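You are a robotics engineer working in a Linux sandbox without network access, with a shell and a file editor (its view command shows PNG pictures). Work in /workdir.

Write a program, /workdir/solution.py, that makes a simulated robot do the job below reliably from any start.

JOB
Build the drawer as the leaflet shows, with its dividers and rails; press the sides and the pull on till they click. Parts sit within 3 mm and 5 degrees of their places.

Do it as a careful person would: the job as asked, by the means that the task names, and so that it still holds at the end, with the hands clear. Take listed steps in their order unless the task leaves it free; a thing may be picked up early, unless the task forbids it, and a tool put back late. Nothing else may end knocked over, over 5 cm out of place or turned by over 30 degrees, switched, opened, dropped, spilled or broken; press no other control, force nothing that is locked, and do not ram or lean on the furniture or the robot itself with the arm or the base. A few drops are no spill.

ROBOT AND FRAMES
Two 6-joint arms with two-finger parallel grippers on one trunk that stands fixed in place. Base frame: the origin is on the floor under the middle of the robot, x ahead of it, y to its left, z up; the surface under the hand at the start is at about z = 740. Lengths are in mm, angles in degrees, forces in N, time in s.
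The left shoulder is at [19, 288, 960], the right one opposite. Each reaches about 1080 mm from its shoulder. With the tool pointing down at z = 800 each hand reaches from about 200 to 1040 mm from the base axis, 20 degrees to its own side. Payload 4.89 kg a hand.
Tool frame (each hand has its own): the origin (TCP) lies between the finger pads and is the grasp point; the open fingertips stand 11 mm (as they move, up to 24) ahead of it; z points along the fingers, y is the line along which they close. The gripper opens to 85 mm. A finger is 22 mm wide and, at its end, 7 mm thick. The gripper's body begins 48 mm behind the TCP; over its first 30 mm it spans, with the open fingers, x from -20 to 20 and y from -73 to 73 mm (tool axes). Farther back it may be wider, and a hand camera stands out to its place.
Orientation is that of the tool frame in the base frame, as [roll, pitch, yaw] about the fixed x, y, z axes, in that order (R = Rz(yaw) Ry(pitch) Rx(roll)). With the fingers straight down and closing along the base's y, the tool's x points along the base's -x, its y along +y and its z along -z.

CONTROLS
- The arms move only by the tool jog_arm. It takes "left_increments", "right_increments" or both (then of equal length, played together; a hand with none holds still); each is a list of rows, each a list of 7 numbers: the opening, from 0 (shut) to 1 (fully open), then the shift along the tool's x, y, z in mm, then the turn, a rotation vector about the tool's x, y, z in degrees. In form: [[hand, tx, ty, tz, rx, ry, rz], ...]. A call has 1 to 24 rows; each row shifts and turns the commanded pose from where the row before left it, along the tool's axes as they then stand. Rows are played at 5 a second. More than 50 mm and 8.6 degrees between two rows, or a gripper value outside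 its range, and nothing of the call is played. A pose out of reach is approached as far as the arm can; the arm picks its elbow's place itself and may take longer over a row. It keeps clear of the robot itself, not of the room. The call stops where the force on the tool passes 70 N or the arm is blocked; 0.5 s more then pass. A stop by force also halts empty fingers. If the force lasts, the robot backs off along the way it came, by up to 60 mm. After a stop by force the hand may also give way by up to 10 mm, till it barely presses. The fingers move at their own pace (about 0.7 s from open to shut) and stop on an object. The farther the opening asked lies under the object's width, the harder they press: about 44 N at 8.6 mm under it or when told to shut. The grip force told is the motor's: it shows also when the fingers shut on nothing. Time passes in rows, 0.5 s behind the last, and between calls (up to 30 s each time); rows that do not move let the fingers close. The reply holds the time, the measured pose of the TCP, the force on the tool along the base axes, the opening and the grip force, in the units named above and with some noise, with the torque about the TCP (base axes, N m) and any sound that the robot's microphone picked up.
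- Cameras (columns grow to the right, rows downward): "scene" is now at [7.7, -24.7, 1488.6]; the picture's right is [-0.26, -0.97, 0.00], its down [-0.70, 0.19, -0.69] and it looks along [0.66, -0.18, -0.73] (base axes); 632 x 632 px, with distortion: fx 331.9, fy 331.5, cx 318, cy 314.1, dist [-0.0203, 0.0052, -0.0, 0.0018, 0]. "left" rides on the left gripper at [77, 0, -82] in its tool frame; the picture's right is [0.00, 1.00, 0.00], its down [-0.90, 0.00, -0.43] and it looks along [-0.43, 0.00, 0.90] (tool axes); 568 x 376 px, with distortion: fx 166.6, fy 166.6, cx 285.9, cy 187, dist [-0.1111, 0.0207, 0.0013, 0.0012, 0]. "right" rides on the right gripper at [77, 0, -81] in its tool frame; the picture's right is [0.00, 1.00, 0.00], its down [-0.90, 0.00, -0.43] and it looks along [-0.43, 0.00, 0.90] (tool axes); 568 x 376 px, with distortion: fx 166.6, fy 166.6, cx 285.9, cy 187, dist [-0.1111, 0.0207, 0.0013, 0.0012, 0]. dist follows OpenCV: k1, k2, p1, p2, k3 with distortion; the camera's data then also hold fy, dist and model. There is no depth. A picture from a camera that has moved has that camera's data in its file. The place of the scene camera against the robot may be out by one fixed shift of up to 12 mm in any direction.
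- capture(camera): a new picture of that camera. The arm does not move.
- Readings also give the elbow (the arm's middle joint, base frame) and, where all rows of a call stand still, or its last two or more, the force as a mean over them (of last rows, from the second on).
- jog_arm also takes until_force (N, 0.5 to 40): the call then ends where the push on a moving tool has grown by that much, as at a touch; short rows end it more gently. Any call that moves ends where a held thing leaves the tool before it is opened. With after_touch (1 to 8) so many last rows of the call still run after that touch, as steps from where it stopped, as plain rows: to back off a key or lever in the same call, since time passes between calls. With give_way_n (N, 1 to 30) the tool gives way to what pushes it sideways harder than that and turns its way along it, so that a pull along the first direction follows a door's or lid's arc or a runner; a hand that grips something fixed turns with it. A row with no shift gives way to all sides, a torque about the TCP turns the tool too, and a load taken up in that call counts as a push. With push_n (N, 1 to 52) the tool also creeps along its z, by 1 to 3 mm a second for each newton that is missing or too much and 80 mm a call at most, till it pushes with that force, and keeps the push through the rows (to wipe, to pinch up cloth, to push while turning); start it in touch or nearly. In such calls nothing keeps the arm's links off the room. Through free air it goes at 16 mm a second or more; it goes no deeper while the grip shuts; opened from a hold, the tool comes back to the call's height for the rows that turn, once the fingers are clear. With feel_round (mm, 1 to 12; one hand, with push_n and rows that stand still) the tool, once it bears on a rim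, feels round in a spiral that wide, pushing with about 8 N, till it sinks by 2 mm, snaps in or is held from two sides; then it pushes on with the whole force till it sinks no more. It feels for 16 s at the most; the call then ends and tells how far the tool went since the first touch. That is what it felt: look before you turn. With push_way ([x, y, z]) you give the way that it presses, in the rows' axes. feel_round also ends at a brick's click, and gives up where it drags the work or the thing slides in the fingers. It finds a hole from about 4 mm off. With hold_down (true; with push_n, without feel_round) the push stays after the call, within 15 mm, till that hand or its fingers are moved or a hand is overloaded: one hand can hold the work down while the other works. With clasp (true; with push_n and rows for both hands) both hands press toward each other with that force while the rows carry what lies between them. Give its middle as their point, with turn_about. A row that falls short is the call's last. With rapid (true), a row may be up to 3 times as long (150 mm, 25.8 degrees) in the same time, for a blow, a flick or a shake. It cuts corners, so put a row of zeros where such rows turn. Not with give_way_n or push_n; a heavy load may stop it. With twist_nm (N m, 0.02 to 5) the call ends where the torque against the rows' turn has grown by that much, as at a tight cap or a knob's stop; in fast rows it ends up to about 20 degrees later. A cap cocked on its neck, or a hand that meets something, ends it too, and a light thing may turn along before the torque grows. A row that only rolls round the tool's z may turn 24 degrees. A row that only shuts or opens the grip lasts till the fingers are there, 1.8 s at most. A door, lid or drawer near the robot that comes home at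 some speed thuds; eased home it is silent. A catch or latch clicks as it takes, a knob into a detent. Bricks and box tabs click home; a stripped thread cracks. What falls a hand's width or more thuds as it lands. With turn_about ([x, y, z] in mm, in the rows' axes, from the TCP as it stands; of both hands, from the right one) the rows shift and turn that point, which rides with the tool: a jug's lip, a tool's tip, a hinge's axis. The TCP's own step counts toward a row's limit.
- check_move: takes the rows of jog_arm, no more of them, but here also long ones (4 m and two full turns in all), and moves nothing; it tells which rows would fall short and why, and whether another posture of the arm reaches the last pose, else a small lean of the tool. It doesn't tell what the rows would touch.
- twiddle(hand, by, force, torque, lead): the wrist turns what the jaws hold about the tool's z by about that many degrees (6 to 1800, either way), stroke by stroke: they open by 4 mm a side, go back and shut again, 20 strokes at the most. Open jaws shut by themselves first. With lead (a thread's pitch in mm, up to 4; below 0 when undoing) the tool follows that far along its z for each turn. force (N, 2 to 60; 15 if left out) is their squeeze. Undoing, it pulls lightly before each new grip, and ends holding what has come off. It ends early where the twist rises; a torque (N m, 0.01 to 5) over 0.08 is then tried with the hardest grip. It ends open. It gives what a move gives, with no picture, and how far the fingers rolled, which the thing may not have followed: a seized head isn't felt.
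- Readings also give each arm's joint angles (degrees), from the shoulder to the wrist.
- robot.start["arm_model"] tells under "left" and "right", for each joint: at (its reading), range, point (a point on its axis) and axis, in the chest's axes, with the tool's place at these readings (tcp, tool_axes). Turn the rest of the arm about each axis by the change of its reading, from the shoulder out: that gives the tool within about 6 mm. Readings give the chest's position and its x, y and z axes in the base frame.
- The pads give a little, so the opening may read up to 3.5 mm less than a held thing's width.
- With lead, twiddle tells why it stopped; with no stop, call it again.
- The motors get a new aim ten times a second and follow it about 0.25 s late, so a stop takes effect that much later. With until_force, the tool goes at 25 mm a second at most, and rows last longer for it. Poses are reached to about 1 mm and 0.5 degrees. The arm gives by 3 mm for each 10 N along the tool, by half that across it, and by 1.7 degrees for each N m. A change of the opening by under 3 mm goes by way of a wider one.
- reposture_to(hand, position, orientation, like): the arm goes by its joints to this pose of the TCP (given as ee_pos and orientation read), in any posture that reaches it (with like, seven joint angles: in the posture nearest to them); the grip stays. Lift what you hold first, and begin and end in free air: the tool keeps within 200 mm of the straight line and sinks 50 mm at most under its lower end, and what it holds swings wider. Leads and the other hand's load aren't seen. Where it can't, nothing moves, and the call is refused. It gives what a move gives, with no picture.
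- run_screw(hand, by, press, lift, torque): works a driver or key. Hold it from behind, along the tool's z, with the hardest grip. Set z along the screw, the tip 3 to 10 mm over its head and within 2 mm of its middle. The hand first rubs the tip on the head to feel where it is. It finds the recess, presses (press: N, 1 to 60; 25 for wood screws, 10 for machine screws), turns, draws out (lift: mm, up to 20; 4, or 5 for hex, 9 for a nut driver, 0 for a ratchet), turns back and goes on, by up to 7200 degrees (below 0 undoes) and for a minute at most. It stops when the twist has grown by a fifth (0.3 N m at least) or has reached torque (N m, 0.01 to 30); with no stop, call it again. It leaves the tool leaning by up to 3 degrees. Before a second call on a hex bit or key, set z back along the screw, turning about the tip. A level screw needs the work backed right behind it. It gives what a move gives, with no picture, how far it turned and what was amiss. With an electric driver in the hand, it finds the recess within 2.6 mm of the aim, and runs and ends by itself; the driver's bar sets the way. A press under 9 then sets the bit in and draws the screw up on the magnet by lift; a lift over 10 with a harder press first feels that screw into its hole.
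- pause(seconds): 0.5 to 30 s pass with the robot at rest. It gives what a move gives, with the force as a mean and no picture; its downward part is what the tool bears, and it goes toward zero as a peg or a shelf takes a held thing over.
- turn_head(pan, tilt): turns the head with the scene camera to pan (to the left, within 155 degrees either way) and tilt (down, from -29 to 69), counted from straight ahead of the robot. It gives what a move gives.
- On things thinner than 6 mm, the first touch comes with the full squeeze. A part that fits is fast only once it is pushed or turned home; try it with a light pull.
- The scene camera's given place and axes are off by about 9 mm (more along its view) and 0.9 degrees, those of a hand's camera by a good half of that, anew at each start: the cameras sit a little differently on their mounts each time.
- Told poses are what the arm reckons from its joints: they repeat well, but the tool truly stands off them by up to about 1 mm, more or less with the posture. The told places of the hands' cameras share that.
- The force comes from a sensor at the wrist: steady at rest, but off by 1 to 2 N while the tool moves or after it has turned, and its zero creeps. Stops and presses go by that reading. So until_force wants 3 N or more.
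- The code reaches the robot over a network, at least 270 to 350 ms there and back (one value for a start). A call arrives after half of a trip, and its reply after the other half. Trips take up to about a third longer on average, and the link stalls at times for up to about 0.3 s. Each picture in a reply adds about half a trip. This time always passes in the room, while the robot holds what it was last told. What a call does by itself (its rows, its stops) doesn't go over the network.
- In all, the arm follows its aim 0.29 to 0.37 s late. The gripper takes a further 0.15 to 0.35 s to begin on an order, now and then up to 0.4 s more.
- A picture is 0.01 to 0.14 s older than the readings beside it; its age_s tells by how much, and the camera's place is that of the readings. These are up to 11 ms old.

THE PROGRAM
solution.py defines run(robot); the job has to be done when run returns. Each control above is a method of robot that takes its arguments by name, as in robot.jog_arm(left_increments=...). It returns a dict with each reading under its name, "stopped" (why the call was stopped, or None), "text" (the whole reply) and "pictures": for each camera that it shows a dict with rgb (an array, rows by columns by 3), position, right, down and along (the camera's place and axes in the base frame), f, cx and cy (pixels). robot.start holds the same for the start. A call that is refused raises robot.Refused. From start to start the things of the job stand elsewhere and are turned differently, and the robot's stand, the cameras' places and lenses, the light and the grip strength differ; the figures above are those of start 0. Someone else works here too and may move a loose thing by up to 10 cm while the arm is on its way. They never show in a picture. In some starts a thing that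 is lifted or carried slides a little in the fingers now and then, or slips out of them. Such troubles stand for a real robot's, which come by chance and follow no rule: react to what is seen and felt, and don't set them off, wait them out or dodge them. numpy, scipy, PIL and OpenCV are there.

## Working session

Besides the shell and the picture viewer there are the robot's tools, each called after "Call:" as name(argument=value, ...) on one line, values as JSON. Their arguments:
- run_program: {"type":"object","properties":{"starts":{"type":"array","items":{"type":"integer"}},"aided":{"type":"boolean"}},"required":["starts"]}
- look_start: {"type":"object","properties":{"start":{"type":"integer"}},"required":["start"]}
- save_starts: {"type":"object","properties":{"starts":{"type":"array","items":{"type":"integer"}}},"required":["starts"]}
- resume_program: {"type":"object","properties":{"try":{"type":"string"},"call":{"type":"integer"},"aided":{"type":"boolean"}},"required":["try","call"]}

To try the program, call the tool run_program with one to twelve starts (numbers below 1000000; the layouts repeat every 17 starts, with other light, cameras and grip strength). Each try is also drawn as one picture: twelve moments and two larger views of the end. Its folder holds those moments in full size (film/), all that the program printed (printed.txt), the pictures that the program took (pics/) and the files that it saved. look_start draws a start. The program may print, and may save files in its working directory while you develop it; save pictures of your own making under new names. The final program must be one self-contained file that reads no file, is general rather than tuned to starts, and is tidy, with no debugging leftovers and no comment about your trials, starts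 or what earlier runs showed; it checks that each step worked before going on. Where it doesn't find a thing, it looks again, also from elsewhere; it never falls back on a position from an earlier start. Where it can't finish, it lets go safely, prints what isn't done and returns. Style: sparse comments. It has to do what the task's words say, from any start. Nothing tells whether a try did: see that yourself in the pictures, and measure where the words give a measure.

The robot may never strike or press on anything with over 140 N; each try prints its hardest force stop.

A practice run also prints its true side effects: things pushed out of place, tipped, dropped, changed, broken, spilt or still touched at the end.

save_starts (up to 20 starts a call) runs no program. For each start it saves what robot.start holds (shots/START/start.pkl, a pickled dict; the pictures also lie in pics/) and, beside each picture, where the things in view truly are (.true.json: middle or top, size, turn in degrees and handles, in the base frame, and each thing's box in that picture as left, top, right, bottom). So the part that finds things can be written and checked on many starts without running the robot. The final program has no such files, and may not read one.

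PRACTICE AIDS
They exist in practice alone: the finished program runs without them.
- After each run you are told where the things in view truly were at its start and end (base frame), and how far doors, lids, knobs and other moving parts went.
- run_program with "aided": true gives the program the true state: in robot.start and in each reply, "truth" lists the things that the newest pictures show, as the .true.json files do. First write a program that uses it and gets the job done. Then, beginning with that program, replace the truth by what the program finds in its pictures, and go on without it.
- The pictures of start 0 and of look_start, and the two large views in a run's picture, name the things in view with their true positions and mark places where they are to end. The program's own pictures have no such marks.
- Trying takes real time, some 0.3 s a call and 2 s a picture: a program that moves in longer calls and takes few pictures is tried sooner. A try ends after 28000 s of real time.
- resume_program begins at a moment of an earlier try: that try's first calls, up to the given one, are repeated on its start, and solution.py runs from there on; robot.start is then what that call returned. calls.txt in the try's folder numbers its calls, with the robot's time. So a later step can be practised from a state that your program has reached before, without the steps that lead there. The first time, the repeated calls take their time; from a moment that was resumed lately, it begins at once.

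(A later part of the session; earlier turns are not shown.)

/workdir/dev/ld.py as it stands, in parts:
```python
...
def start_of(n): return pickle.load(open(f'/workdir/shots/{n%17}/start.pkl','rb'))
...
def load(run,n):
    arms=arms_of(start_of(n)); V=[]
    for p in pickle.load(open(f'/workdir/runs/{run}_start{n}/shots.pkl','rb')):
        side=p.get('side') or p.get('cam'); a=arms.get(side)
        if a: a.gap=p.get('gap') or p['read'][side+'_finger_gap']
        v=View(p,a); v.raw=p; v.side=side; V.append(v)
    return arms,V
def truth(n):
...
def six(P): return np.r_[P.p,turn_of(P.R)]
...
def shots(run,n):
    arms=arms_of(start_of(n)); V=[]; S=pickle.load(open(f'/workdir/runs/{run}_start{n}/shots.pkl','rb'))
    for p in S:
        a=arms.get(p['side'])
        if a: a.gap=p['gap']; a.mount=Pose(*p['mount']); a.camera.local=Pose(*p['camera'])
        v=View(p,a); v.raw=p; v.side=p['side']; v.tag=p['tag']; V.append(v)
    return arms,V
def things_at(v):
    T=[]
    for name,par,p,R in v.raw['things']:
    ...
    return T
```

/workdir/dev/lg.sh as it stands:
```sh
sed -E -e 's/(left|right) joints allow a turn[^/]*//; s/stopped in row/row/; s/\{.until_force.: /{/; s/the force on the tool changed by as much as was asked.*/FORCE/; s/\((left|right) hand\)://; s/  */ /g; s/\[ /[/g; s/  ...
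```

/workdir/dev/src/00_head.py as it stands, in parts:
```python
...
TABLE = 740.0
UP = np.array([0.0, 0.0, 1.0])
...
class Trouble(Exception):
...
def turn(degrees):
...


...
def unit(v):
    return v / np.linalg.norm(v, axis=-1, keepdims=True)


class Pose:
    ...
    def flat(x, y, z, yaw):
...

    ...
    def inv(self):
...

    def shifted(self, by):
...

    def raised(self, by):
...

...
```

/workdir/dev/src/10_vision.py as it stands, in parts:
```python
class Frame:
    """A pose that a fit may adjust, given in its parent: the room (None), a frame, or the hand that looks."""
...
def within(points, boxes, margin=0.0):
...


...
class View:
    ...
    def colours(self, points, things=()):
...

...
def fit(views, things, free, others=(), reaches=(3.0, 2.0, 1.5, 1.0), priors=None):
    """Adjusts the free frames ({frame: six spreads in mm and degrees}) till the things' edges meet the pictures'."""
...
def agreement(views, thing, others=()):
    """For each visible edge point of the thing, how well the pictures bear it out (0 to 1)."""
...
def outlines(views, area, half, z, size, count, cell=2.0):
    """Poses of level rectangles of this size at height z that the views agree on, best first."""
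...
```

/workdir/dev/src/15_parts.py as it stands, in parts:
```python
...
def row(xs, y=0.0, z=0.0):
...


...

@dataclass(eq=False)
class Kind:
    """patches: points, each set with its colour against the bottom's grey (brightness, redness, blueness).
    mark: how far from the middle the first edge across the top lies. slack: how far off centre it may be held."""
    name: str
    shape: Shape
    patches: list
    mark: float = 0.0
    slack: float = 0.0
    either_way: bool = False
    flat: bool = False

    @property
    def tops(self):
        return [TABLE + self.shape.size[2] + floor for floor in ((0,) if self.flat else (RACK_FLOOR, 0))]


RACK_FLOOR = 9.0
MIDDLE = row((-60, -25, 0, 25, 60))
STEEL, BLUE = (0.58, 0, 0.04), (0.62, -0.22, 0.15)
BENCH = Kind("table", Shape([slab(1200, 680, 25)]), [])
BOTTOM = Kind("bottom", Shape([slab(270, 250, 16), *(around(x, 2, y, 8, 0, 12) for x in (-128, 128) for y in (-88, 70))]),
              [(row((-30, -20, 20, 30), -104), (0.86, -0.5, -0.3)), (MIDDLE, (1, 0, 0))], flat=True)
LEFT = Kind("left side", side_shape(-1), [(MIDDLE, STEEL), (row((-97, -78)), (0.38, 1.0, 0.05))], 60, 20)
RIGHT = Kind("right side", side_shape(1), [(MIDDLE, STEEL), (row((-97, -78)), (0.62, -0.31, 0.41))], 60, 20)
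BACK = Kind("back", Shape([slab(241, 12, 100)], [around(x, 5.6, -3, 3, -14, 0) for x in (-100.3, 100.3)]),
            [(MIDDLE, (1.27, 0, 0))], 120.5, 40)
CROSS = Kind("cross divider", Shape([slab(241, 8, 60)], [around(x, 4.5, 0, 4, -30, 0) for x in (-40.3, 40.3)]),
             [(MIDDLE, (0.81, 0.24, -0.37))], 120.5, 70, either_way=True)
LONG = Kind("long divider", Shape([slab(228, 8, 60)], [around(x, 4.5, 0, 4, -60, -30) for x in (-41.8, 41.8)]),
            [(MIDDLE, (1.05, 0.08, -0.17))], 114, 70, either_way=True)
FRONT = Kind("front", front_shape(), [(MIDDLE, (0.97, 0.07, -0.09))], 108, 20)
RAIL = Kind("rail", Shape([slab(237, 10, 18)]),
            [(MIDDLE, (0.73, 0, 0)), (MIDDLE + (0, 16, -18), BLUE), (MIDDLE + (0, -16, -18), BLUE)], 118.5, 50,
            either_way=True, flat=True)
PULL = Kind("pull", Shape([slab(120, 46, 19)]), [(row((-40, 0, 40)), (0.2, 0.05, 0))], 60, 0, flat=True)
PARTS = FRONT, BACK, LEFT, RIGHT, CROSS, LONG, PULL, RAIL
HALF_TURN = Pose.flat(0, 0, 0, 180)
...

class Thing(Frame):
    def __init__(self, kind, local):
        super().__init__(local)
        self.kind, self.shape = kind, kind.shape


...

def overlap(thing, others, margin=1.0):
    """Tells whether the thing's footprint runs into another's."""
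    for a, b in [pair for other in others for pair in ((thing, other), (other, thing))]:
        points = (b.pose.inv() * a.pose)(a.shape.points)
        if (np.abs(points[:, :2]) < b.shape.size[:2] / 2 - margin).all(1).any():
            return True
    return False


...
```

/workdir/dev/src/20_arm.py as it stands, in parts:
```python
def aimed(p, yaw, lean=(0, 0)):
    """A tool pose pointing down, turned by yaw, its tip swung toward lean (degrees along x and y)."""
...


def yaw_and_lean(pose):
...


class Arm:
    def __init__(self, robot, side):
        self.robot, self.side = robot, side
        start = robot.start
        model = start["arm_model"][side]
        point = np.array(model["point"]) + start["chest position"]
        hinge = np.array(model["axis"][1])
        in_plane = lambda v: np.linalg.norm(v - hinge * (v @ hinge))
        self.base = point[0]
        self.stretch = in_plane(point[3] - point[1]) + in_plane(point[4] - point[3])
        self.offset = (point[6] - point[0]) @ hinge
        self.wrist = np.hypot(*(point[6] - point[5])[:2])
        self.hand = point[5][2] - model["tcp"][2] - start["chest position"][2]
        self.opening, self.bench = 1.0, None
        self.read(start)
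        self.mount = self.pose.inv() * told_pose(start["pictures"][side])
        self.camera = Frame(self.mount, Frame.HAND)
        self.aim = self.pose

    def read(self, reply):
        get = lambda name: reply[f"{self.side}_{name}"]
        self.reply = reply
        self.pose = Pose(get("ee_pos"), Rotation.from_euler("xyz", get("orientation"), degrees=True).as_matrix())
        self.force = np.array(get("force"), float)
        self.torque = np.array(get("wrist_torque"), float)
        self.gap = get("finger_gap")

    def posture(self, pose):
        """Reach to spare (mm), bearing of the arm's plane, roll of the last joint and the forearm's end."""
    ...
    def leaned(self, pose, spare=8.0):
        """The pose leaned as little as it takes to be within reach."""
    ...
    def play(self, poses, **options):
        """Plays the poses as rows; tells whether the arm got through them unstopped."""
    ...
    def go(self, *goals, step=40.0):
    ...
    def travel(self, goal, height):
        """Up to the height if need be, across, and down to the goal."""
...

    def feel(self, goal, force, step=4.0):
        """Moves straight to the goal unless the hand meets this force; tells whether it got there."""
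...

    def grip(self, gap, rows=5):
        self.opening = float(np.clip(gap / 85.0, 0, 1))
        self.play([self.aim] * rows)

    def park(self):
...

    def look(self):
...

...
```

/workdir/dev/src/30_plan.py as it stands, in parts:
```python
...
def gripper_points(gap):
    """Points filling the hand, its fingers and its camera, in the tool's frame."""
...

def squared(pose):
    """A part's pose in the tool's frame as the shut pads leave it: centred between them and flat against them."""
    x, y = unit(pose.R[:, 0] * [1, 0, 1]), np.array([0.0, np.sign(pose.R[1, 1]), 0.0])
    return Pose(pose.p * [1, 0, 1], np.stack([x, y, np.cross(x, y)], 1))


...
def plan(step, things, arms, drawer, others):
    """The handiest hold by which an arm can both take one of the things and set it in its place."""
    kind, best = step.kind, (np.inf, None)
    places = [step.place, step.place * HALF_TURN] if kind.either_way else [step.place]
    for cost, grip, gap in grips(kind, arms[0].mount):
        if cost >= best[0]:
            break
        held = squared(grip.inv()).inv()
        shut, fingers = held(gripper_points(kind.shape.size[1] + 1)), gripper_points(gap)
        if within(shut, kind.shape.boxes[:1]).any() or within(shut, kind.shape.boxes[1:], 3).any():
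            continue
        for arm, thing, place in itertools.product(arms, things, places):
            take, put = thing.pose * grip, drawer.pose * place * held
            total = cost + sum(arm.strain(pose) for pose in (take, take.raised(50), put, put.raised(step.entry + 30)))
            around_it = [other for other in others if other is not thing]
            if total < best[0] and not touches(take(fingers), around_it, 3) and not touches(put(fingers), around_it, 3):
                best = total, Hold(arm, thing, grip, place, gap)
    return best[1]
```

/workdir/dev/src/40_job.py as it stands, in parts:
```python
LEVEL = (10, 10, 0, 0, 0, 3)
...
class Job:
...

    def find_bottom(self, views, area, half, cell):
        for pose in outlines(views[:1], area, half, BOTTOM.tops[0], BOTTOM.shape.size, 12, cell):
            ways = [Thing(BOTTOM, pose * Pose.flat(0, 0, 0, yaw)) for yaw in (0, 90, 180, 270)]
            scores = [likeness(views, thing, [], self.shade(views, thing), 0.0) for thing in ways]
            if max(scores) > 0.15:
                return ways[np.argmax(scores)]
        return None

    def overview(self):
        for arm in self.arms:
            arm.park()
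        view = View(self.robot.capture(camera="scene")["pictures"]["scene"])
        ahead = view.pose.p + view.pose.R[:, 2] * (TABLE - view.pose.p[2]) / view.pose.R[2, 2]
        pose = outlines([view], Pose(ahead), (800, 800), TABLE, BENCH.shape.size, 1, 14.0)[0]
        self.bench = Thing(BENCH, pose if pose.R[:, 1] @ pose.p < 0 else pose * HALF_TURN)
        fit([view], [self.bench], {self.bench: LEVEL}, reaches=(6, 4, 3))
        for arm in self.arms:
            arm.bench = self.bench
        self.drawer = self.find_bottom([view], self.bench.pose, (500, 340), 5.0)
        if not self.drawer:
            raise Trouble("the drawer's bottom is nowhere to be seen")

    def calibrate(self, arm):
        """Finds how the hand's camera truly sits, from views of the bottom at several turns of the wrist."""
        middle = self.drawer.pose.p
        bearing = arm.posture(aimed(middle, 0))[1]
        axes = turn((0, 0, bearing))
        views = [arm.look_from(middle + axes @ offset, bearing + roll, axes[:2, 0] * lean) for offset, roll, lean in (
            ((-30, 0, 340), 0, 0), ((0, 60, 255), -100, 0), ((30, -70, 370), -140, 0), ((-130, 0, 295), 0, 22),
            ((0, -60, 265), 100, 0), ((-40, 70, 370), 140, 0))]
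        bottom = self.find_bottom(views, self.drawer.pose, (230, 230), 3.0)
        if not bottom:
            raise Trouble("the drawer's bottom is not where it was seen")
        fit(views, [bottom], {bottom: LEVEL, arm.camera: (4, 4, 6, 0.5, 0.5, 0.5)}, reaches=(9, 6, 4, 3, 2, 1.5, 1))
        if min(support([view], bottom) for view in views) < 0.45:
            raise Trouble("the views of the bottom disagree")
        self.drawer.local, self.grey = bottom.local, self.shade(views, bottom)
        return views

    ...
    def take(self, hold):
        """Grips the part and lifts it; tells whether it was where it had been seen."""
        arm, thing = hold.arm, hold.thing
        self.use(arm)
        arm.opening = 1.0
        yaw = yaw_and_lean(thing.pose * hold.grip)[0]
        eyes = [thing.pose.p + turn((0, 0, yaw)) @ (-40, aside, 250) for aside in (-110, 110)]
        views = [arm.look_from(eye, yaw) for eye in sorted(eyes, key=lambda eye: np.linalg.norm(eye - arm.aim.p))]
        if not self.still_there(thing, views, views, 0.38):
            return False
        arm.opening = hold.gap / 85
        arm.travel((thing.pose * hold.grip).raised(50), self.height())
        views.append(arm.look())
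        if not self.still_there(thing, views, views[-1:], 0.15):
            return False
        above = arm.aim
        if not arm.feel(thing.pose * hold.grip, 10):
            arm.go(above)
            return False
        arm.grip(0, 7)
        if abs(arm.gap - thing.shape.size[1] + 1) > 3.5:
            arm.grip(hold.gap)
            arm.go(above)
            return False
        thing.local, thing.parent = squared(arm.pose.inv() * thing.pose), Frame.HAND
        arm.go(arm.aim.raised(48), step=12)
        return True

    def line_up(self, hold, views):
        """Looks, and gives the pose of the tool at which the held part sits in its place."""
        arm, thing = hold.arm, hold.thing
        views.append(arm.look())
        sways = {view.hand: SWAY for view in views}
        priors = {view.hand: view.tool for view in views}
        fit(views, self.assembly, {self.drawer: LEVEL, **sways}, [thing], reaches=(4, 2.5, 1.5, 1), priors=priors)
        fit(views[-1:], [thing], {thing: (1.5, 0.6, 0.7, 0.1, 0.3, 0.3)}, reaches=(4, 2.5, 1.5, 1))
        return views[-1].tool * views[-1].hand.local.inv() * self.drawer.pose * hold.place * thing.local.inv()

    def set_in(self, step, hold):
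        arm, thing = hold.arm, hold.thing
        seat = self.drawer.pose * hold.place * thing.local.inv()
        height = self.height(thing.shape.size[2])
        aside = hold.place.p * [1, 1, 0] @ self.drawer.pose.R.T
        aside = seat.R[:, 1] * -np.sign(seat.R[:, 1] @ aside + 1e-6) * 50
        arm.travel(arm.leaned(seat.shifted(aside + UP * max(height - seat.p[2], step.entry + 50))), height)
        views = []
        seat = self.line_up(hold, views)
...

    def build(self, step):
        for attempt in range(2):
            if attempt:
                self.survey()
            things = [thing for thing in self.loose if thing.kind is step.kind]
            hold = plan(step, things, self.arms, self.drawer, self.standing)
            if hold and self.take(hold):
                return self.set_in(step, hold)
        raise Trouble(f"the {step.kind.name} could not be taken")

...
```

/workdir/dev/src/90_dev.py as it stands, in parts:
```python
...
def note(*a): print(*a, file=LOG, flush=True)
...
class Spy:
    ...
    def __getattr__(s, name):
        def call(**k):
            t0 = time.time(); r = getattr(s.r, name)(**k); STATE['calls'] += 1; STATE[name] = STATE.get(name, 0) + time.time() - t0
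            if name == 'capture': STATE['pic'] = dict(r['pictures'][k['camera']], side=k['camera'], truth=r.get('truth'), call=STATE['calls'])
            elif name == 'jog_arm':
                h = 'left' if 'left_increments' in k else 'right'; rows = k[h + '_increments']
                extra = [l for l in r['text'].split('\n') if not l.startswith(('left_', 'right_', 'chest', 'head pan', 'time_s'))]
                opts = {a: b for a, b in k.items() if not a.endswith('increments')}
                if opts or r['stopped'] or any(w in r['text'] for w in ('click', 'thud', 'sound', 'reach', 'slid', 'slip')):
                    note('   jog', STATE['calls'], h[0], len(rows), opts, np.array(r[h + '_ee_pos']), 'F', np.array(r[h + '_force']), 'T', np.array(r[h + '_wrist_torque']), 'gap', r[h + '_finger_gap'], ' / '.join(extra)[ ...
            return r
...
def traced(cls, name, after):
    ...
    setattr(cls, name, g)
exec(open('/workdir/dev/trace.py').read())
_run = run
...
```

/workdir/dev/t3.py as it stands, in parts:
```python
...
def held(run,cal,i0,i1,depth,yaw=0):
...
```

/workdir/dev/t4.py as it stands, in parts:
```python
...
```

View /workdir/view/a.png

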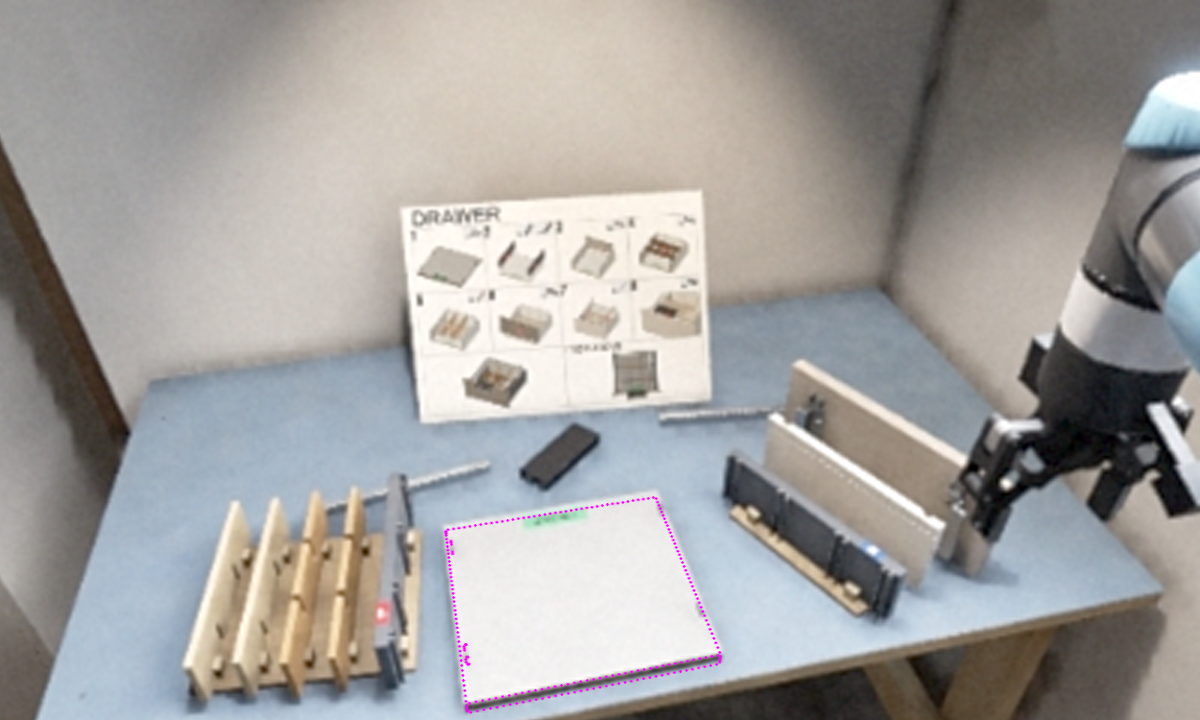

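```bash
cd /workdir && python3 - <<'E'
import re
def sub(f,a,b):
    s=open(f).read(); assert s.count(a)==1,(f,a,s.count(a)); open(f,'w').write(s.replace(a,b))
P='dev/src/15_parts.py'
sub(P,''',
              [(row((-30, -20, 20, 30), -104), (0.86, -0.5, -0.3)), (MIDDLE, (1, 0, 0))], flat=True)''',''',
              [], flat=True)
LABEL = np.concatenate([row(range(-30, 31, 10), y) for y in (-110, -104, -98)])''')
s=open(P).read()
a=s.index('@dataclass(eq=False)\nclass Step'); b=s.index('class Thing')
s=s[:a]+'''@dataclass(eq=False)
class Step:
    """place: from the middle of the bottom's top, y toward the back. entries: heights above it where the part may catch."""
    kind: Kind
    place: Pose
    entries: tuple
    clicks: bool = False


LEAFLET = [
    Step(LEFT, Pose.flat(-128, 0, 75, 90), (12,), True),
    Step(RIGHT, Pose.flat(128, 0, 75, 90), (12,), True),
    Step(BACK, Pose.flat(0, 111, 100, 0), (75,)),
    Step(CROSS, Pose.flat(0, 31.8, 60, 0), (75,)),
    Step(CROSS, Pose.flat(0, -51.9, 60, 0), (75,)),
    Step(LONG, Pose.flat(-40.3, -10, 60, 90), (100, 60, 30)),
    Step(LONG, Pose.flat(40.3, -10, 60, 90), (100, 60, 30)),
    Step(FRONT, Pose.flat(0, -134.6, 120, 0), (89, 73)),
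    Step(RAIL, Pose.flat(-100.3, -7, 104, 90), (34, 14)),
    Step(RAIL, Pose.flat(100.3, -7, 104, 90), (34, 14)),
    Step(PULL, Pose.flat(0, -145.7, 122.5, 0), (16.5,), True),
]


'''+s[b:]
s=s.replace('''def overlap(thing''','''def greenness(views, pose):
    """How green the spot is where a bottom at this pose would bear its label."""
    values = [0.0]
    for view in views:
        label, plain = view.colours(pose(LABEL)), view.colours(pose(MIDDLE))
        if len(label) and len(plain):
            r, g, b = np.log((label + 10) / (np.median(plain, 0) + 10)).T
            values.append(np.percentile(np.minimum(g - r, g - b), 70))
    return np.percentile(values, 70) if len(views) > 1 else values[-1]


def overlap(thing''')
open(P,'w').write(s)
E
cat > /tmp/a.py <<'E'
exec(open('/workdir/dev/ld.py').read())
for run,n in [('013',0),('013',3),('013',5)]+[('010',n) for n in(1,2,3,4,5,6,8)]:
    arms,V=(shots if run=='013' else load)(run,n); b=truth(n)[0]
    for W in(V[:1],V[1:2],V[1:7]):
        if not W: continue
        G=[]
        for pose in outlines(W[:1],b.pose,(500,340),756,BOTTOM.shape.size,12,5.):
            G.append([(greenness(W,p),*six(b.pose.inv()*p)[[0,1,5]]) for p in [pose*Pose.flat(0,0,0,y) for y in(0,90,180,270)]])
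        G=np.array(G); ok=(np.abs(G[...,1:])<[30,30,10]).all(-1)
        print(n,np.argwhere(ok)[:,0],G[ok][:,0],'%.2f'%G[~ok][:,0].max(),'%.2f'%G[0][~ok[0]][:,0].max(),end=' | ')
    print()
for n in range(17):
    st=start_of(n); W=[View(st['pictures']['scene'])]; b=truth(n)[0]; G=[]
    for pose in outlines(W[:1],b.pose,(500,340),756,BOTTOM.shape.size,12,5.):
        G.append([(greenness(W,p),*six(b.pose.inv()*p)[[0,1,5]]) for p in [pose*Pose.flat(0,0,0,y) for y in(0,90,180,270)]])
    G=np.array(G); ok=(np.abs(G[...,1:])<[30,30,10]).all(-1)
    print(n,np.argwhere(ok)[:,0],G[ok][:,0],'%.2f'%G[~ok][:,0].max(),end=' | ')
E
python3 /tmp/a.py
```

```text
0 [0] [0.31] 0.26 -0.00 | 0 [0] [0.4] 0.39 0.00 | 0 [0] [0.41] 0.40 -0.00 | 
3 [0] [0.22] 0.18 0.00 | 3 [0] [0.25] 0.28 -0.00 | 3 [0] [0.27] 0.28 -0.00 | 
5 [0] [0.17] 0.02 -0.00 | 
1 [0] [0.21] 0.16 0.00 | 1 [0] [0.29] 0.15 0.01 | 1 [0] [0.31] 0.14 0.00 | 
2 [0] [0.27] 0.21 -0.00 | 2 [0] [0.34] 0.28 0.00 | 2 [0] [0.31] 0.28 -0.00 | 
3 [0] [0.22] 0.19 0.00 | 3 [0] [0.24] 0.25 -0.00 | 3 [0] [0.25] 0.25 0.00 | 
4 [0] [0.29] 0.25 -0.00 | 4 [0] [0.33] 0.07 0.01 | 4 [0] [0.33] 0.08 0.00 | 
5 [0] [0.17] 0.02 0.00 | 5 [0] [0.25] 0.16 0.00 | 5 [0] [0.24] 0.18 0.00 | 
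6 [0] [0.23] 0.18 -0.00 | 6 [0] [0.2] 0.12 0.00 | 6 [0] [0.24] 0.17 0.00 | 
8 [0] [0.26] 0.20 0.00 | 8 [0] [0.3] 0.28 0.00 | 8 [0] [0.35] 0.30 0.00 | 
0 [0] [0.32] 0.27 | 1 [0] [0.2] 0.15 | 2 [0] [0.3] 0.24 | 3 [0] [0.23] 0.19 | 4 [0 2] [0.29 0.19] 0.25 | 5 [0] [-0.] 0.20 | 6 [0] [0.25] 0.20 | 7 [0] [0.33] 0.24 | 8 [0] [0.26] 0.21 | 9 [0] [0.24] 0.15 | 10 [0 2] [0.3  0.13] 0.15 | 11 [0 3] [0.28 0.16] 0.16 | 12 [0] [0.23] 0.13 | 13 [0] [0.22] 0.16 | 14 [] [] 0.25 | 15 [0] [0.28] 0.22 | 16 [0 2] [0.27 0.17] 0.18 | 
```

```bash
cd /workdir && sh dev/lg.sh 013_start3 190 | sed -n '/take right/,$p' | cut -c1-190 | head -40; cat > /tmp/a.py <<'E'
exec(open('/workdir/dev/ld.py').read())
for n in (3,0):
  arms,V=shots('013',n)
  for i,v in enumerate(V):
    if v.tag!='line_up' or (n==0 and (i%3 or i>95)): continue
    T=things_at(v); t=[t for t in T if t.parent is Frame.HAND][0]
    if V[i-1].tag!='line_up': P0=t.local
    t.local=P0; t0=time.time()
    fit([v],[t],{t:(1.5, 0.6, 0.7, 0.1, 0.3, 0.3)},reaches=(4,2.5,1.5,1)); P1=t.local
    a=agreement([v],t); s='%d %s tight %.2f n%d |'%(i,t.kind.name[:6],a.mean(),len(a)); R=[]
    for pitch in (0,-5,5,-10,10,-20,20,-30,30):
        t.local=Pose(R=turn((0,pitch,0)))*P1
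        fit([v],[t],{t:(5,0.3,5,.1,5,0.1)},reaches=(4,2.5,1.5,1)); a=agreement([v],t)
        d=t.local*P1.inv(); R.append(((a-.3).sum(),a.mean() if len(a) else 0,len(a),*six(d)[[0,2,4]]))
    R=np.array(R); print(s,R[0,1:],R[R[:,0].argmax(),1:],'%.1fs'%(time.time()-t0))
E
python3 /tmp/a.py
```

```text
take right side True right grip [-10. 0. -8.] (0.0, ([0., 0.])) gap 34.0 13.9 held [11.07 0. 7.46 0. -0.3 0.] F [-0.5 -0.4 -3.6] call 81 31s
 line #31 drawer [680.5 -112.9 756. -99.] s 0.69 0.49 held [11.25 -0.36 8.2 -0.01 -0.1 0.03] off [0.96 50.98 -159.53 -0.11 0.08 0.05] seat z 823.1
 line #32 drawer [680.7 -112.8 756. -99.] s 0.65 0.47 held [11.23 -0.66 8.32 -0.02 -0.05 -0.08] off [-0.21 -0.99 -36.54 0.2 0.06 0.11] seat z 823.7
 line #33 drawer [680.9 -112.7 756. -99.] s 0.66 0.49 held [11.28 -1.02 8.44 -0.03 -0.02 -0.25] off [0.51 -0.22 -19.59 0.2 0.11 0.27] seat z 823.6
 jog 89 r 8 {12} [650.4 -237. 823.8] F [-2.1 -1.3 4.3] T [0.05 0.02 -0.11] gap 13.9 / heard: snap
 jog 90 r 10 {20} [651.3 -236.9 819.5] F [-2.2 -4. 17.6] T [-0.11 0.08 -0.08] gap 13.9 
 jog 91 r 10 {20} [651.8 -236.9 809.9] F [-1.7 -4.4 17.7] T [-0.12 0.02 -0.08] gap 13.9 
 jog 92 r 10 {15} [652. -237.1 799.8] F [-0.7 -2.1 17.5] T [-0.04 0.07 -0.09] gap 13.9 
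set right side None call 98 47s
 there True #36 [699. -432.8 849. 1.3] [0.71 0.69] like 0.97
 there True #37 [698.8 -432.5 849. 1.5] [0.67 0.7 0.65] like 0.93
 jog 105 r 13 {10} [679.4 -433.2 840.5] F [0.6 0.4 -0.2] T [-0.04 0.08 0.] gap 32.0 
take back True right grip [-20. 0. -8.] (0.0, ([0., 0.])) gap 32.0 11.9 held [19.57 0. 8.4 0. 0.3 0.] F [0.5 0.3 -1.8] call 107 17s
 line #38 drawer [680.3 -112.1 756. -98.8] s 0.72 0.54 held [19.53 -0.22 8.42 0. 0.31 0.11] off [-2.02 -48.86 -160.55 0.02 0.02 -0.11] seat z 847.6
 line #39 drawer [680.8 -112.2 756. -98.7] s 0.60 0.56 held [19.31 -0.15 8.45 0. 0.33 0.08] off [-0.17 -0.61 -99.53 -0.01 0.04 0.01] seat z 847.9
 line #40 drawer [681.1 -112.2 756. -98.6] s 0.60 0.55 held [19.33 -0.1 8.51 -0. 0.36 0.07] off [-0.76 -0.82 -82.06 -0.03 0.07 0.05] seat z 848.0
 jog 115 r 24 {12} [793.1 -112.2 909.6] F [-0.8 -2.9 -1.5] T [0.05 -0.04 0.06] gap 11.9 / row 11 FORCE
 line #41 drawer [680.9 -111.3 756. -98.7] s 0.66 0.34 held [18.81 -0.06 8.5 -0. 0.35 0.06] off [-1.09 0.75 -81.3 -0.16 0.08 -0.49] seat z 848.0
 jog 119 r 24 {12} [792.9 -111.2 889.6] F [3. -2.3 -1.2] T [-0.05 -0.31 0.37] gap 11.9 / row 20 FORCE
 line #42 drawer [681.2 -111.1 756. -98.5] s 0.65 0.15 held [19.23 0.12 8.49 -0. 0.35 -0.02] off [-2.96 0.03 -81.46 0.07 -0.1 0.66] seat z 848.3
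 jog 123 r 24 {12} [792.4 -106.5 890.4] F [0.6 1. 0.7] T [-0.03 -0.03 0.03] gap 11.9 / row 19 FORCE
 line #43 drawer [681.3 -110.8 756. -98.5] s 0.64 0.17 held [19.32 -0.16 8.43 0. 0.32 0.09] off [0.3 -0.35 -81.87 0.16 -0.32 0.21] seat z 848.3
 jog 127 r 24 {12} [794.2 -106.7 890.6] F [0.3 0.6 0.1] T [0. -0.01 0.02] gap 11.9 / row 19 FORCE
 line #44 drawer [681.3 -110.8 756. -98.4] s 0.63 0.23 held [19.07 -0.28 8.43 0. 0.32 0.11] off [-1.11 1.09 -81.53 0.18 0.21 -0.21] seat z 848.2
 jog 131 r 24 {12} [792.2 -106.4 890.3] F [0. 0.3 0.1] T [0.04 -0.11 0.02] gap 11.9 / row 19 FORCE
 line #45 drawer [681.1 -110.8 756. -98.4] s 0.65 0.19 held [19.47 -0.41 8.39 0. 0.31 0.14] off [-0.08 -0.51 -81.6 0.04 -0.23 0.21] seat z 848.2
 jog 135 r 24 {12} [793. -107.2 891.8] F [0.8 3.7 1.2] T [-0.05 -0.03 -0.03] gap 11.9 / row 19 FORCE
 line #46 drawer [681.5 -110.8 756. -98.4] s 0.64 0.22 held [20.18 -0.64 8.4 0. 0.32 0.23] off [-2.94 -0.95 -81.39 -0.11 0.25 -0.24] seat z 848.4
 jog 139 r 24 {12} [793.9 -105.3 888.7] F [0. 0.5 0.8] T [-0.02 -0.01 -0.01] gap 11.9 / row 20 FORCE
 line #47 drawer [681.3 -110.8 756. -98.4] s 0.65 0.20 held [19.81 -0.66 8.42 0. 0.32 0.23] off [1.21 0.09 -81.36 -0.19 -0.04 -0.16] seat z 848.4
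set_in TROUBLE the back does not go in
END 141 calls 48 shots 502 s jog 268 capture 80
24 left s tight 0.49 n80 | [ 0.54 79.    0.28 -1.66 -0.53] [ 0.54 79.    0.28 -1.66 -0.53] 0.2s
25 left s tight 0.58 n81 | [ 0.6  81.    0.04 -0.41 -0.04] [ 0.6  81.    0.04 -0.41 -0.04] 0.2s
26 left s tight 0.53 n81 | [ 0.56 81.    0.03 -0.59 -0.05] [ 0.56 81.    0.03 -0.59 -0.05] 0.2s
31 right  tight 0.54 n103 | [  0.59 104.    -0.03   1.67   1.9 ] [  0.59 104.    -0.03   1.67   1.9 ] 0.3s
32 right  tight 0.46 n103 | [  0.59 105.     0.32  -0.81   0.95] [  0.59 105.     0.32  -0.81   0.95] 0.2s
33 right  tight 0.49 n105 | [  0.54 106.    -0.27   1.58   2.02] [  0.58 102.     0.16  -3.02   0.86] 0.3s
38 back tight 0.70 n35 | [ 0.68 35.    0.11  0.36  0.74] [ 0.68 35.    0.36  2.24  2.15] 0.1s
39 back tight 0.71 n35 | [ 0.72 35.   -0.07  0.26  0.61] [ 0.74 35.    0.16  2.74  2.28] 0.2s
40 back tight 0.70 n35 | [ 0.71 35.   -0.05  0.21  0.62] [ 0.72 35.    0.18  2.63  2.25] 0.2s
41 back tight 0.37 n35 | [ 0.55 32.   -1.58 -1.11  1.11] [ 0.64 28.   -1.79  1.69  8.88] 0.2s
42 back tight 0.20 n35 | [ 0.21 35.   -0.06 -0.41  0.04] [ 0.4  28.    1.15 -3.09 13.3 ] 0.2s
43 back tight 0.23 n35 | [ 0.24 35.    0.08 -0.04 -0.35] [ 0.27 30.   -1.32 -0.51  5.42] 0.2s
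44 back tight 0.29 n35 | [ 0.29 35.    0.03  0.09  0.05] [ 0.36 31.    0.1  -0.49 -4.57] 0.1s
45 back tight 0.24 n35 | [ 0.29 35.    0.31  0.88 -0.45] [ 0.29 31.    0.03 -0.62 -4.48] 0.1s
46 back tight 0.24 n33 | [ 0.24 33.   -0.1  -0.27  0.02] [ 0.31 28.   -0.19 -0.61 10.79] 0.2s
47 back tight 0.28 n35 | [ 0.32 35.    0.04  0.47 -0.2 ] [ 0.34 31.    0.24  0.11 -5.24] 0.2s
24 left s tight 0.53 n99 | [  0.56 107.    -0.07   2.91   0.  ] [  0.56 107.    -0.07   2.91   0.  ] 0.4s
33 right  tight 0.59 n96 | [ 0.59 96.   -0.04 -0.06  0.07] [ 0.59 97.    0.19 -0.21 -0.44] 0.4s
39 back tight 0.47 n33 | [ 0.52 33.    1.31 -0.7  -1.09] [ 0.58 33.   -3.6  -4.98 -5.8 ] 0.2s
45 cross  tight 0.73 n29 | [ 0.79 29.    0.86  1.14 -0.8 ] [ 0.79 29.    0.86  1.14 -0.8 ] 0.2s
54 cross  tight 0.73 n28 | [ 0.79 29.    0.58  0.65 -0.59] [ 0.79 29.    0.58  0.65 -0.59] 0.2s
60 long d tight 0.52 n26 | [ 0.56 26.   -0.64 -0.81  1.09] [ 0.6  25.    0.35  1.56  3.56] 0.2s
66 long d tight 0.70 n25 | [ 0.69 26.   -0.01  0.27  0.24] [ 0.69 26.   -0.01  0.27  0.24] 0.2s
75 front tight 0.34 n42 | [ 0.35 52.    0.21  1.8   0.54] [ 0.35 52.    0.21  1.8   0.54] 0.3s
81 rail tight 0.45 n25 | [ 0.45 25.   -0.42 -0.01 -0.47] [ 0.55 27.    1.77  1.16  3.03] 0.1s
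87 rail tight 0.64 n38 | [ 0.73 40.    2.54  2.39 -1.09] [ 0.73 40.    2.54  2.39 -1.09] 0.1s
```

```bash
cd /workdir && python3 - <<'E'
def sub(f,a,b):
    s=open(f).read(); assert s.count(a)==1,(f,a,s.count(a)); open(f,'w').write(s.replace(a,b))
def between(f,a,b,new):
    s=open(f).read(); i=s.index(a); j=s.index(b,i); open(f,'w').write(s[:i]+new+s[j:])
A='dev/src/20_arm.py'; P='dev/src/30_plan.py'; J='dev/src/40_job.py'
sub(A,'self.opening, self.bench = 1.0, None','self.opening, self.bench, self.snapped = 1.0, None, False')
sub(A,'''        self.gap = get("finger_gap")
''','''        self.gap = get("finger_gap")
        self.snapped |= "snap" in reply.get("text", "")
''')
sub(A,'''    def grip(self''','''    def stir(self, top, depth, radius, force):
        """Sinks from the top pose in small circles, so that an edge finds its slot."""
        angles = np.arange(int(depth / 0.22)) * np.pi / 4
        poses = [top.shifted((radius * np.cos(a), radius * np.sin(a), -depth * a / angles[-1])) for a in angles]
        return self.play(poses + [top.raised(-depth)], until_force=force)

    def grip(self''')
between(P,'def squared','@dataclass','''def clamped(kind, pose):
    """A part's pose in the tool's frame as the shut pads leave it: centred and, unless it is squat, flat against them."""
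    x, y = unit(pose.R[:, 0] * [1, 0, 1]), np.array([0.0, np.sign(pose.R[1, 1]), 0.0])
    if kind.shape.size[1] > kind.shape.size[2]:
        y = unit(pose.R[:, 1] - x * (x @ pose.R[:, 1]))
    R = np.stack([x, y, np.cross(x, y)], 1)
    return Pose(pose.p * [1, 0, 1] + (0, R[1, 2] * kind.shape.size[2] / 2, 0), R)


''')
sub(P,'held = squared(grip.inv()).inv()','held = clamped(kind, grip.inv()).inv()')
sub(P,'''        shut, fingers = held(gripper_points(kind.shape.size[1] + 1)), gripper_points(gap)
        if within(shut, kind.shape.boxes[:1]).any() or''','''        shut, fingers = held(gripper_points(kind.shape.size[1] + 3)), gripper_points(gap)
        if within(shut, kind.shape.boxes[:1]).any() or''')
sub(P,'step.entry + 30','step.entries[0] + 30')
between(J,'    def find_bottom','    def calibrate','''    def find_bottom(self, views, area, half, cell):
        for pose in outlines(views[:1], area, half, BOTTOM.tops[0], BOTTOM.shape.size, 6, cell):
            ways = [pose * Pose.flat(0, 0, 0, yaw) for yaw in (0, 90, 180, 270)]
            scores = [greenness(views, way) for way in ways]
            if max(scores) > 0.08:
                return Thing(BOTTOM, ways[np.argmax(scores)])
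        return None

    def glance(self):
        return View(self.robot.capture(camera="scene")["pictures"]["scene"])

    def overview(self):
        for arm in self.arms:
            arm.park()
        pan, tilt = self.robot.start["head pan, tilt"]
        for aside in (0, 20, -20):
            if aside:
                self.robot.turn_head(pan=pan + aside, tilt=tilt)
            view = self.glance()
            ahead = view.pose.p + view.pose.R[:, 2] * (TABLE - view.pose.p[2]) / view.pose.R[2, 2]
            pose = outlines([view], Pose(ahead), (800, 800), TABLE, BENCH.shape.size, 1, 14.0)[0]
            self.bench = Thing(BENCH, pose if pose.R[:, 1] @ pose.p < 0 else pose * HALF_TURN)
            fit([view], [self.bench], {self.bench: LEVEL}, reaches=(6, 4, 3))
            self.drawer = self.find_bottom([view], self.bench.pose, (500, 340), 5.0)
            if self.drawer:
                break
        else:
            raise Trouble("the drawer's bottom is nowhere to be seen")
        for arm in self.arms:
            arm.bench = self.bench

''')
sub(J,'squared(arm.pose.inv() * thing.pose)','clamped(thing.kind, arm.pose.inv() * thing.pose)')
sub(J,'''        fit(views[-1:], [thing], {thing: (1.5, 0.6, 0.7, 0.1, 0.3, 0.3)}, reaches=(4, 2.5, 1.5, 1))
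''','''        fit(views[-1:], [thing], {thing: (1.5, 0.6, 0.7, 2 if thing.kind is PULL else 0.1, 0.3, 0.3)}, reaches=(4, 2.5, 1.5, 1))
        self.glance()
''')
between(J,'    def set_in','    def build','''    def insert(self, step, hold, seat, radius):
        """Lowers the part past every edge that may catch it; tells whether it got down to its place."""
        arm = hold.arm
        for entry in step.entries:
            if not (arm.feel(seat.raised(entry + 2.5), 12) and arm.stir(seat.raised(entry + 2.5), 7, radius, 14)):
                return False
        arm.feel(seat.raised(5), 12)
        self.line_up(hold, [])
        arm.feel(seat.raised(-6), 10, 1.5)
        return arm.pose.p[2] - seat.p[2] < 6

    def set_in(self, step, hold):
        arm, thing, entry = hold.arm, hold.thing, step.entries[0]
        seat = self.drawer.pose * hold.place * thing.local.inv()
        height = self.height(thing.shape.size[2])
        aside = hold.place.p * [1, 1, 0] @ self.drawer.pose.R.T
        aside = seat.R[:, 1] * -np.sign(seat.R[:, 1] @ aside + 1e-6) * 50
        arm.travel(arm.leaned(seat.shifted(aside + UP * max(height - seat.p[2], entry + 50))), height)
        views = []
        seat = self.line_up(hold, views)
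        for lift in (entry + 25, entry + 7):
            arm.travel(seat.raised(lift), 0 if len(views) > 1 else arm.aim.p[2])
            seat = self.line_up(hold, views)
        arm.snapped = False
        for radius in (1.2, 1.8, 2.4):
            if self.insert(step, hold, seat, radius):
                break
            arm.go(arm.aim.raised(seat.p[2] + entry + 7 - arm.aim.p[2]), step=10)
            seat = self.line_up(hold, views[:1])
        else:
            raise Trouble(f"the {thing.kind.name} does not go in")
        if step.clicks and not arm.snapped:
            arm.feel(arm.aim.raised(-6), 20, 1.0)
        arm.go(arm.aim.raised(0.1))
        arm.grip(hold.gap)
        thing.parent, thing.local = self.drawer, hold.place
        self.loose.remove(thing)
        self.built.append(thing)
        arm.go(arm.aim.raised(50), step=17)
        arm.look()
        self.glance()
        if step.clicks and not arm.snapped:
            self.press(arm, thing)

    def press(self, arm, thing):
        """Presses on the part's top with shut fingers."""
        yaw, lean = yaw_and_lean(arm.aim)
        spot = aimed((thing.pose * Pose((0, 11 if thing.kind is PULL else 0, 0))).p, yaw).raised(24)
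        arm.go(arm.leaned(spot.raised(25)))
        arm.grip(0)
        for force in (25, 15):
            if not arm.snapped:
                arm.feel(arm.aim.raised(-40), force, 2.0)
        arm.go(arm.aim.raised(40))

''')
D='dev/src/90_dev.py'
sub(D,"any(w in r['text'] for w in ('click', 'thud', 'sound', 'reach', 'slid', 'slip')):","any(w in r['text'] for w in ('heard', 'out of reach', 'slid', 'slip')):")
sub(D,"if opts or r['stopped']","if r['stopped']")
s=open(D).read()
i=s.index("exec(open('/workdir/dev/trace.py')")
s=s[:i]+'''def pr(P): return P.p, P.R
_build = Job.build; STATES = {}
def build(j, step, *a):
    row = lambda t: (t.kind.name, *pr(t.local))
    STATES[STATE['calls']] = dict(start=START[0], todo=len(j.todo), bench=pr(j.bench.local), grey=j.grey, drawer=pr(j.drawer.local), built=[row(t) for t in j.built], loose=[row(t) for t in j.loose], active=j.active and j.active.side,
        arms=[dict(mount=pr(a.mount), camera=pr(a.camera.local), aim=pr(a.aim), opening=a.opening, gap=a.gap) for a in j.arms], scene=getattr(j, 'scene', None) and pr(j.scene.local))
    note('STEP', step.kind.name, 'call', STATE['calls']); pickle.dump(STATES, open('states.pkl', 'wb'))
    return _build(j, step, *a)
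Job.build = build; START = []
def restore(j, S):
    kinds = {k.name: k for k in PARTS}; th = lambda r: Thing(kinds[r[0]], Pose(*r[1:]))
    j.todo = LEAFLET[-S['todo']:]; j.bench = Thing(BENCH, Pose(*S['bench'])); j.grey = S['grey']; j.drawer = Thing(BOTTOM, Pose(*S['drawer']))
    j.built = [th(r) for r in S['built']]; j.loose = [th(r) for r in S['loose']]
    if S.get('scene'): j.scene.local = Pose(*S['scene'])
    for t in j.built: t.parent = j.drawer
    for a, d in zip(j.arms, S['arms']):
        a.mount = Pose(*d['mount']); a.camera.local = Pose(*d['camera']); a.aim = a.pose = Pose(*d['aim']); a.opening = d['opening']; a.gap = d['gap']; a.bench = j.bench
        if a.side == S['active']: j.active = a
exec(open('/workdir/dev/trace.py').read())
_run = run
def run(robot):
    _ji = Job.__init__; spy = Spy(robot); S = None
    if robot.start['time_s'] > 1:
        cfg = {}; exec(open('/workdir/dev/resume.py').read(), cfg)
        S = pickle.load(open('/workdir/runs/%s/states.pkl' % cfg['RUN'], 'rb'))[cfg['CALL']]; spy.start = S['start']; STATE['calls'] = cfg['CALL']
        Job.overview = lambda j: None; _sv = Job.survey
        Job.survey = lambda j, *a, first=False, **k: None if first else _sv(j, *a, **k)
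        exec(cfg.get('PATCH', ''), globals())
    START.append(spy.start)
    def ji(s, r):
        STATE['job'] = s; _ji(s, r)
        if S: restore(s, S)
    Job.__init__ = ji; t0 = time.time()
    try: _run(spy)
    except Exception: note(traceback.format_exc()); print('CRASH', traceback.format_exc()[-600:])
    note('END', STATE['calls'], 'calls', len(SHOTS), 'shots', round(time.time() - t0), 's', 'jog %.0f capture %.0f' % (STATE.get('jog_arm', 0), STATE.get('capture', 0))); pickle.dump(SHOTS, open('shots.pkl', 'wb'))
'''
open(D,'w').write(s)
open('dev/trace.py','a').write('''traced(Job,'insert',lambda r,t,j,s,h,seat,rad: note('  insert',r,'r',rad,'above seat %.1f'%(h.arm.pose.p[2]-seat.p[2]),'F',h.arm.force,'snapped',h.arm.snapped,'call',STATE['calls']))
traced(Job,'press',lambda r,t,j,a,x: note('  press',a.snapped))
''')
E
python3 -c "
import pickle;s=pickle.load(open('/workdir/shots/0/start.pkl','rb'));print([k for k in s], s['head pan, tilt'],s['time_s'])"; sh dev/mk.sh; python3 dev/t4.py; df -h /workdir | tail -1; du -sh runs/013_start0
```

```text
['stopped', 'text', 'time_s', 'left_ee_pos', 'left_orientation', 'left_force', 'left_wrist_torque', 'left_finger_gap', 'left_grip_force', 'left_joint angles', 'left_elbow', 'right_ee_pos', 'right_orientation', 'right_force', 'right_wrist_torque', 'right_finger_gap', 'right_grip_force', 'right_joint angles', 'right_elbow', 'chest position', 'chest axes', 'head pan, tilt', 'pictures', 'arm_model'] [-14.8, 46.7] 0.0
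1008 solution.py
0 r0/0 r0/0 r-20/0 r-20/0 r-20/0 r-20/0 r-20/0 r-10/0 r-10/0 r0/-8/r7 r0/0/r-8* 4
1 r0/0 r0/0 r-20/0 r-20/0 l-20/0 l-20/0 r-20/0 r-10/0 r-10/0 l0/16 r0/-32/r-14 4
2 r0/0 r0/0 NONE r-20/0 l-20/0 r-20/0 l-20/0 r-10/0 r-10/0 l20/-8 r0/0 3
3 l0/0 r0/0 r-20/0 l-20/0 l-20/0 l-20/0 l-20/0 r-10/0 r10/0 l10/0 r0/0 2
4 r0/0 r0/0 r-20/0 r-20/0 r-20/0 l-20/0 r-20/8 r-10/0 r-10/0 l50/-32 r0/-8 7
5 r0/0 r0/0 r-20/0 l-20/0 l-20/0 l-20/0 l-20/0 r-10/0 r10/0 l10/0 r0/0 2
6 l0/0 r0/0 r-20/0 r-20/0 l-20/0 l-20/0 l-20/0 r-10/0 r-20/16 r0/-8/r15* r0/8 9
7 r0/0 r0/0 r-20/0 r-20/0 r-20/0 r-20/0 r-20/8 r-10/0 l10/0 r50/0 r0/-16 2
8 r0/0 r0/0 r-20/0 r-20/0 r-20/0 r-20/0 r-20/0 r-10/0 r-20/0 r-10/0/r8 r0/0 2
9 r0/0 r0/0 r-20/0 r-20/0 r-20/0 r-10/0 r-10/0 r-10/0 r10/0 r-20/8 r0/0 2
10 r0/0 r0/0 r-20/0 r-20/0 r-20/0 r-20/0 l-20/0 r10/0 r10/0 l-10/0 r0/8 1
11 l0/0 l0/0 l-20/0 l-20/0 l-20/0 l-20/0 l-20/0 l-10/32 l10/0 l0/-24 l0/0 2
12 l0/0 r0/0 r-20/0 r-20/0 l-20/0 l-20/0 r-20/8 r-10/0 r10/0 r50/-32 r0/-8 4
13 l0/0 r0/0 r-20/0 r-20/0 l-20/0 l-20/0 l-20/0 r-10/0 r-10/0 l10/0 r0/0/r-8 1
14 l0/0 r0/0 r-20/0 r-20/0 l-20/0 l-20/0 l-20/0 r-10/0 r10/0 l0/-16 r0/0 1
15 l0/0 r0/0 r-20/0 r-20/0 l-20/0 l-20/0 l-20/8 r-10/0 r-10/0 l20/-32 r0/-16/r-7* 3
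16 r0/0 r0/0 r-20/0 r-20/0 r-20/0 r-20/0 r-20/0 r-10/0 r-10/0 r-10/0 r0/0 1
/dev/vda        252G  2.0G   80G   3% /
96M	runs/013_start0
```

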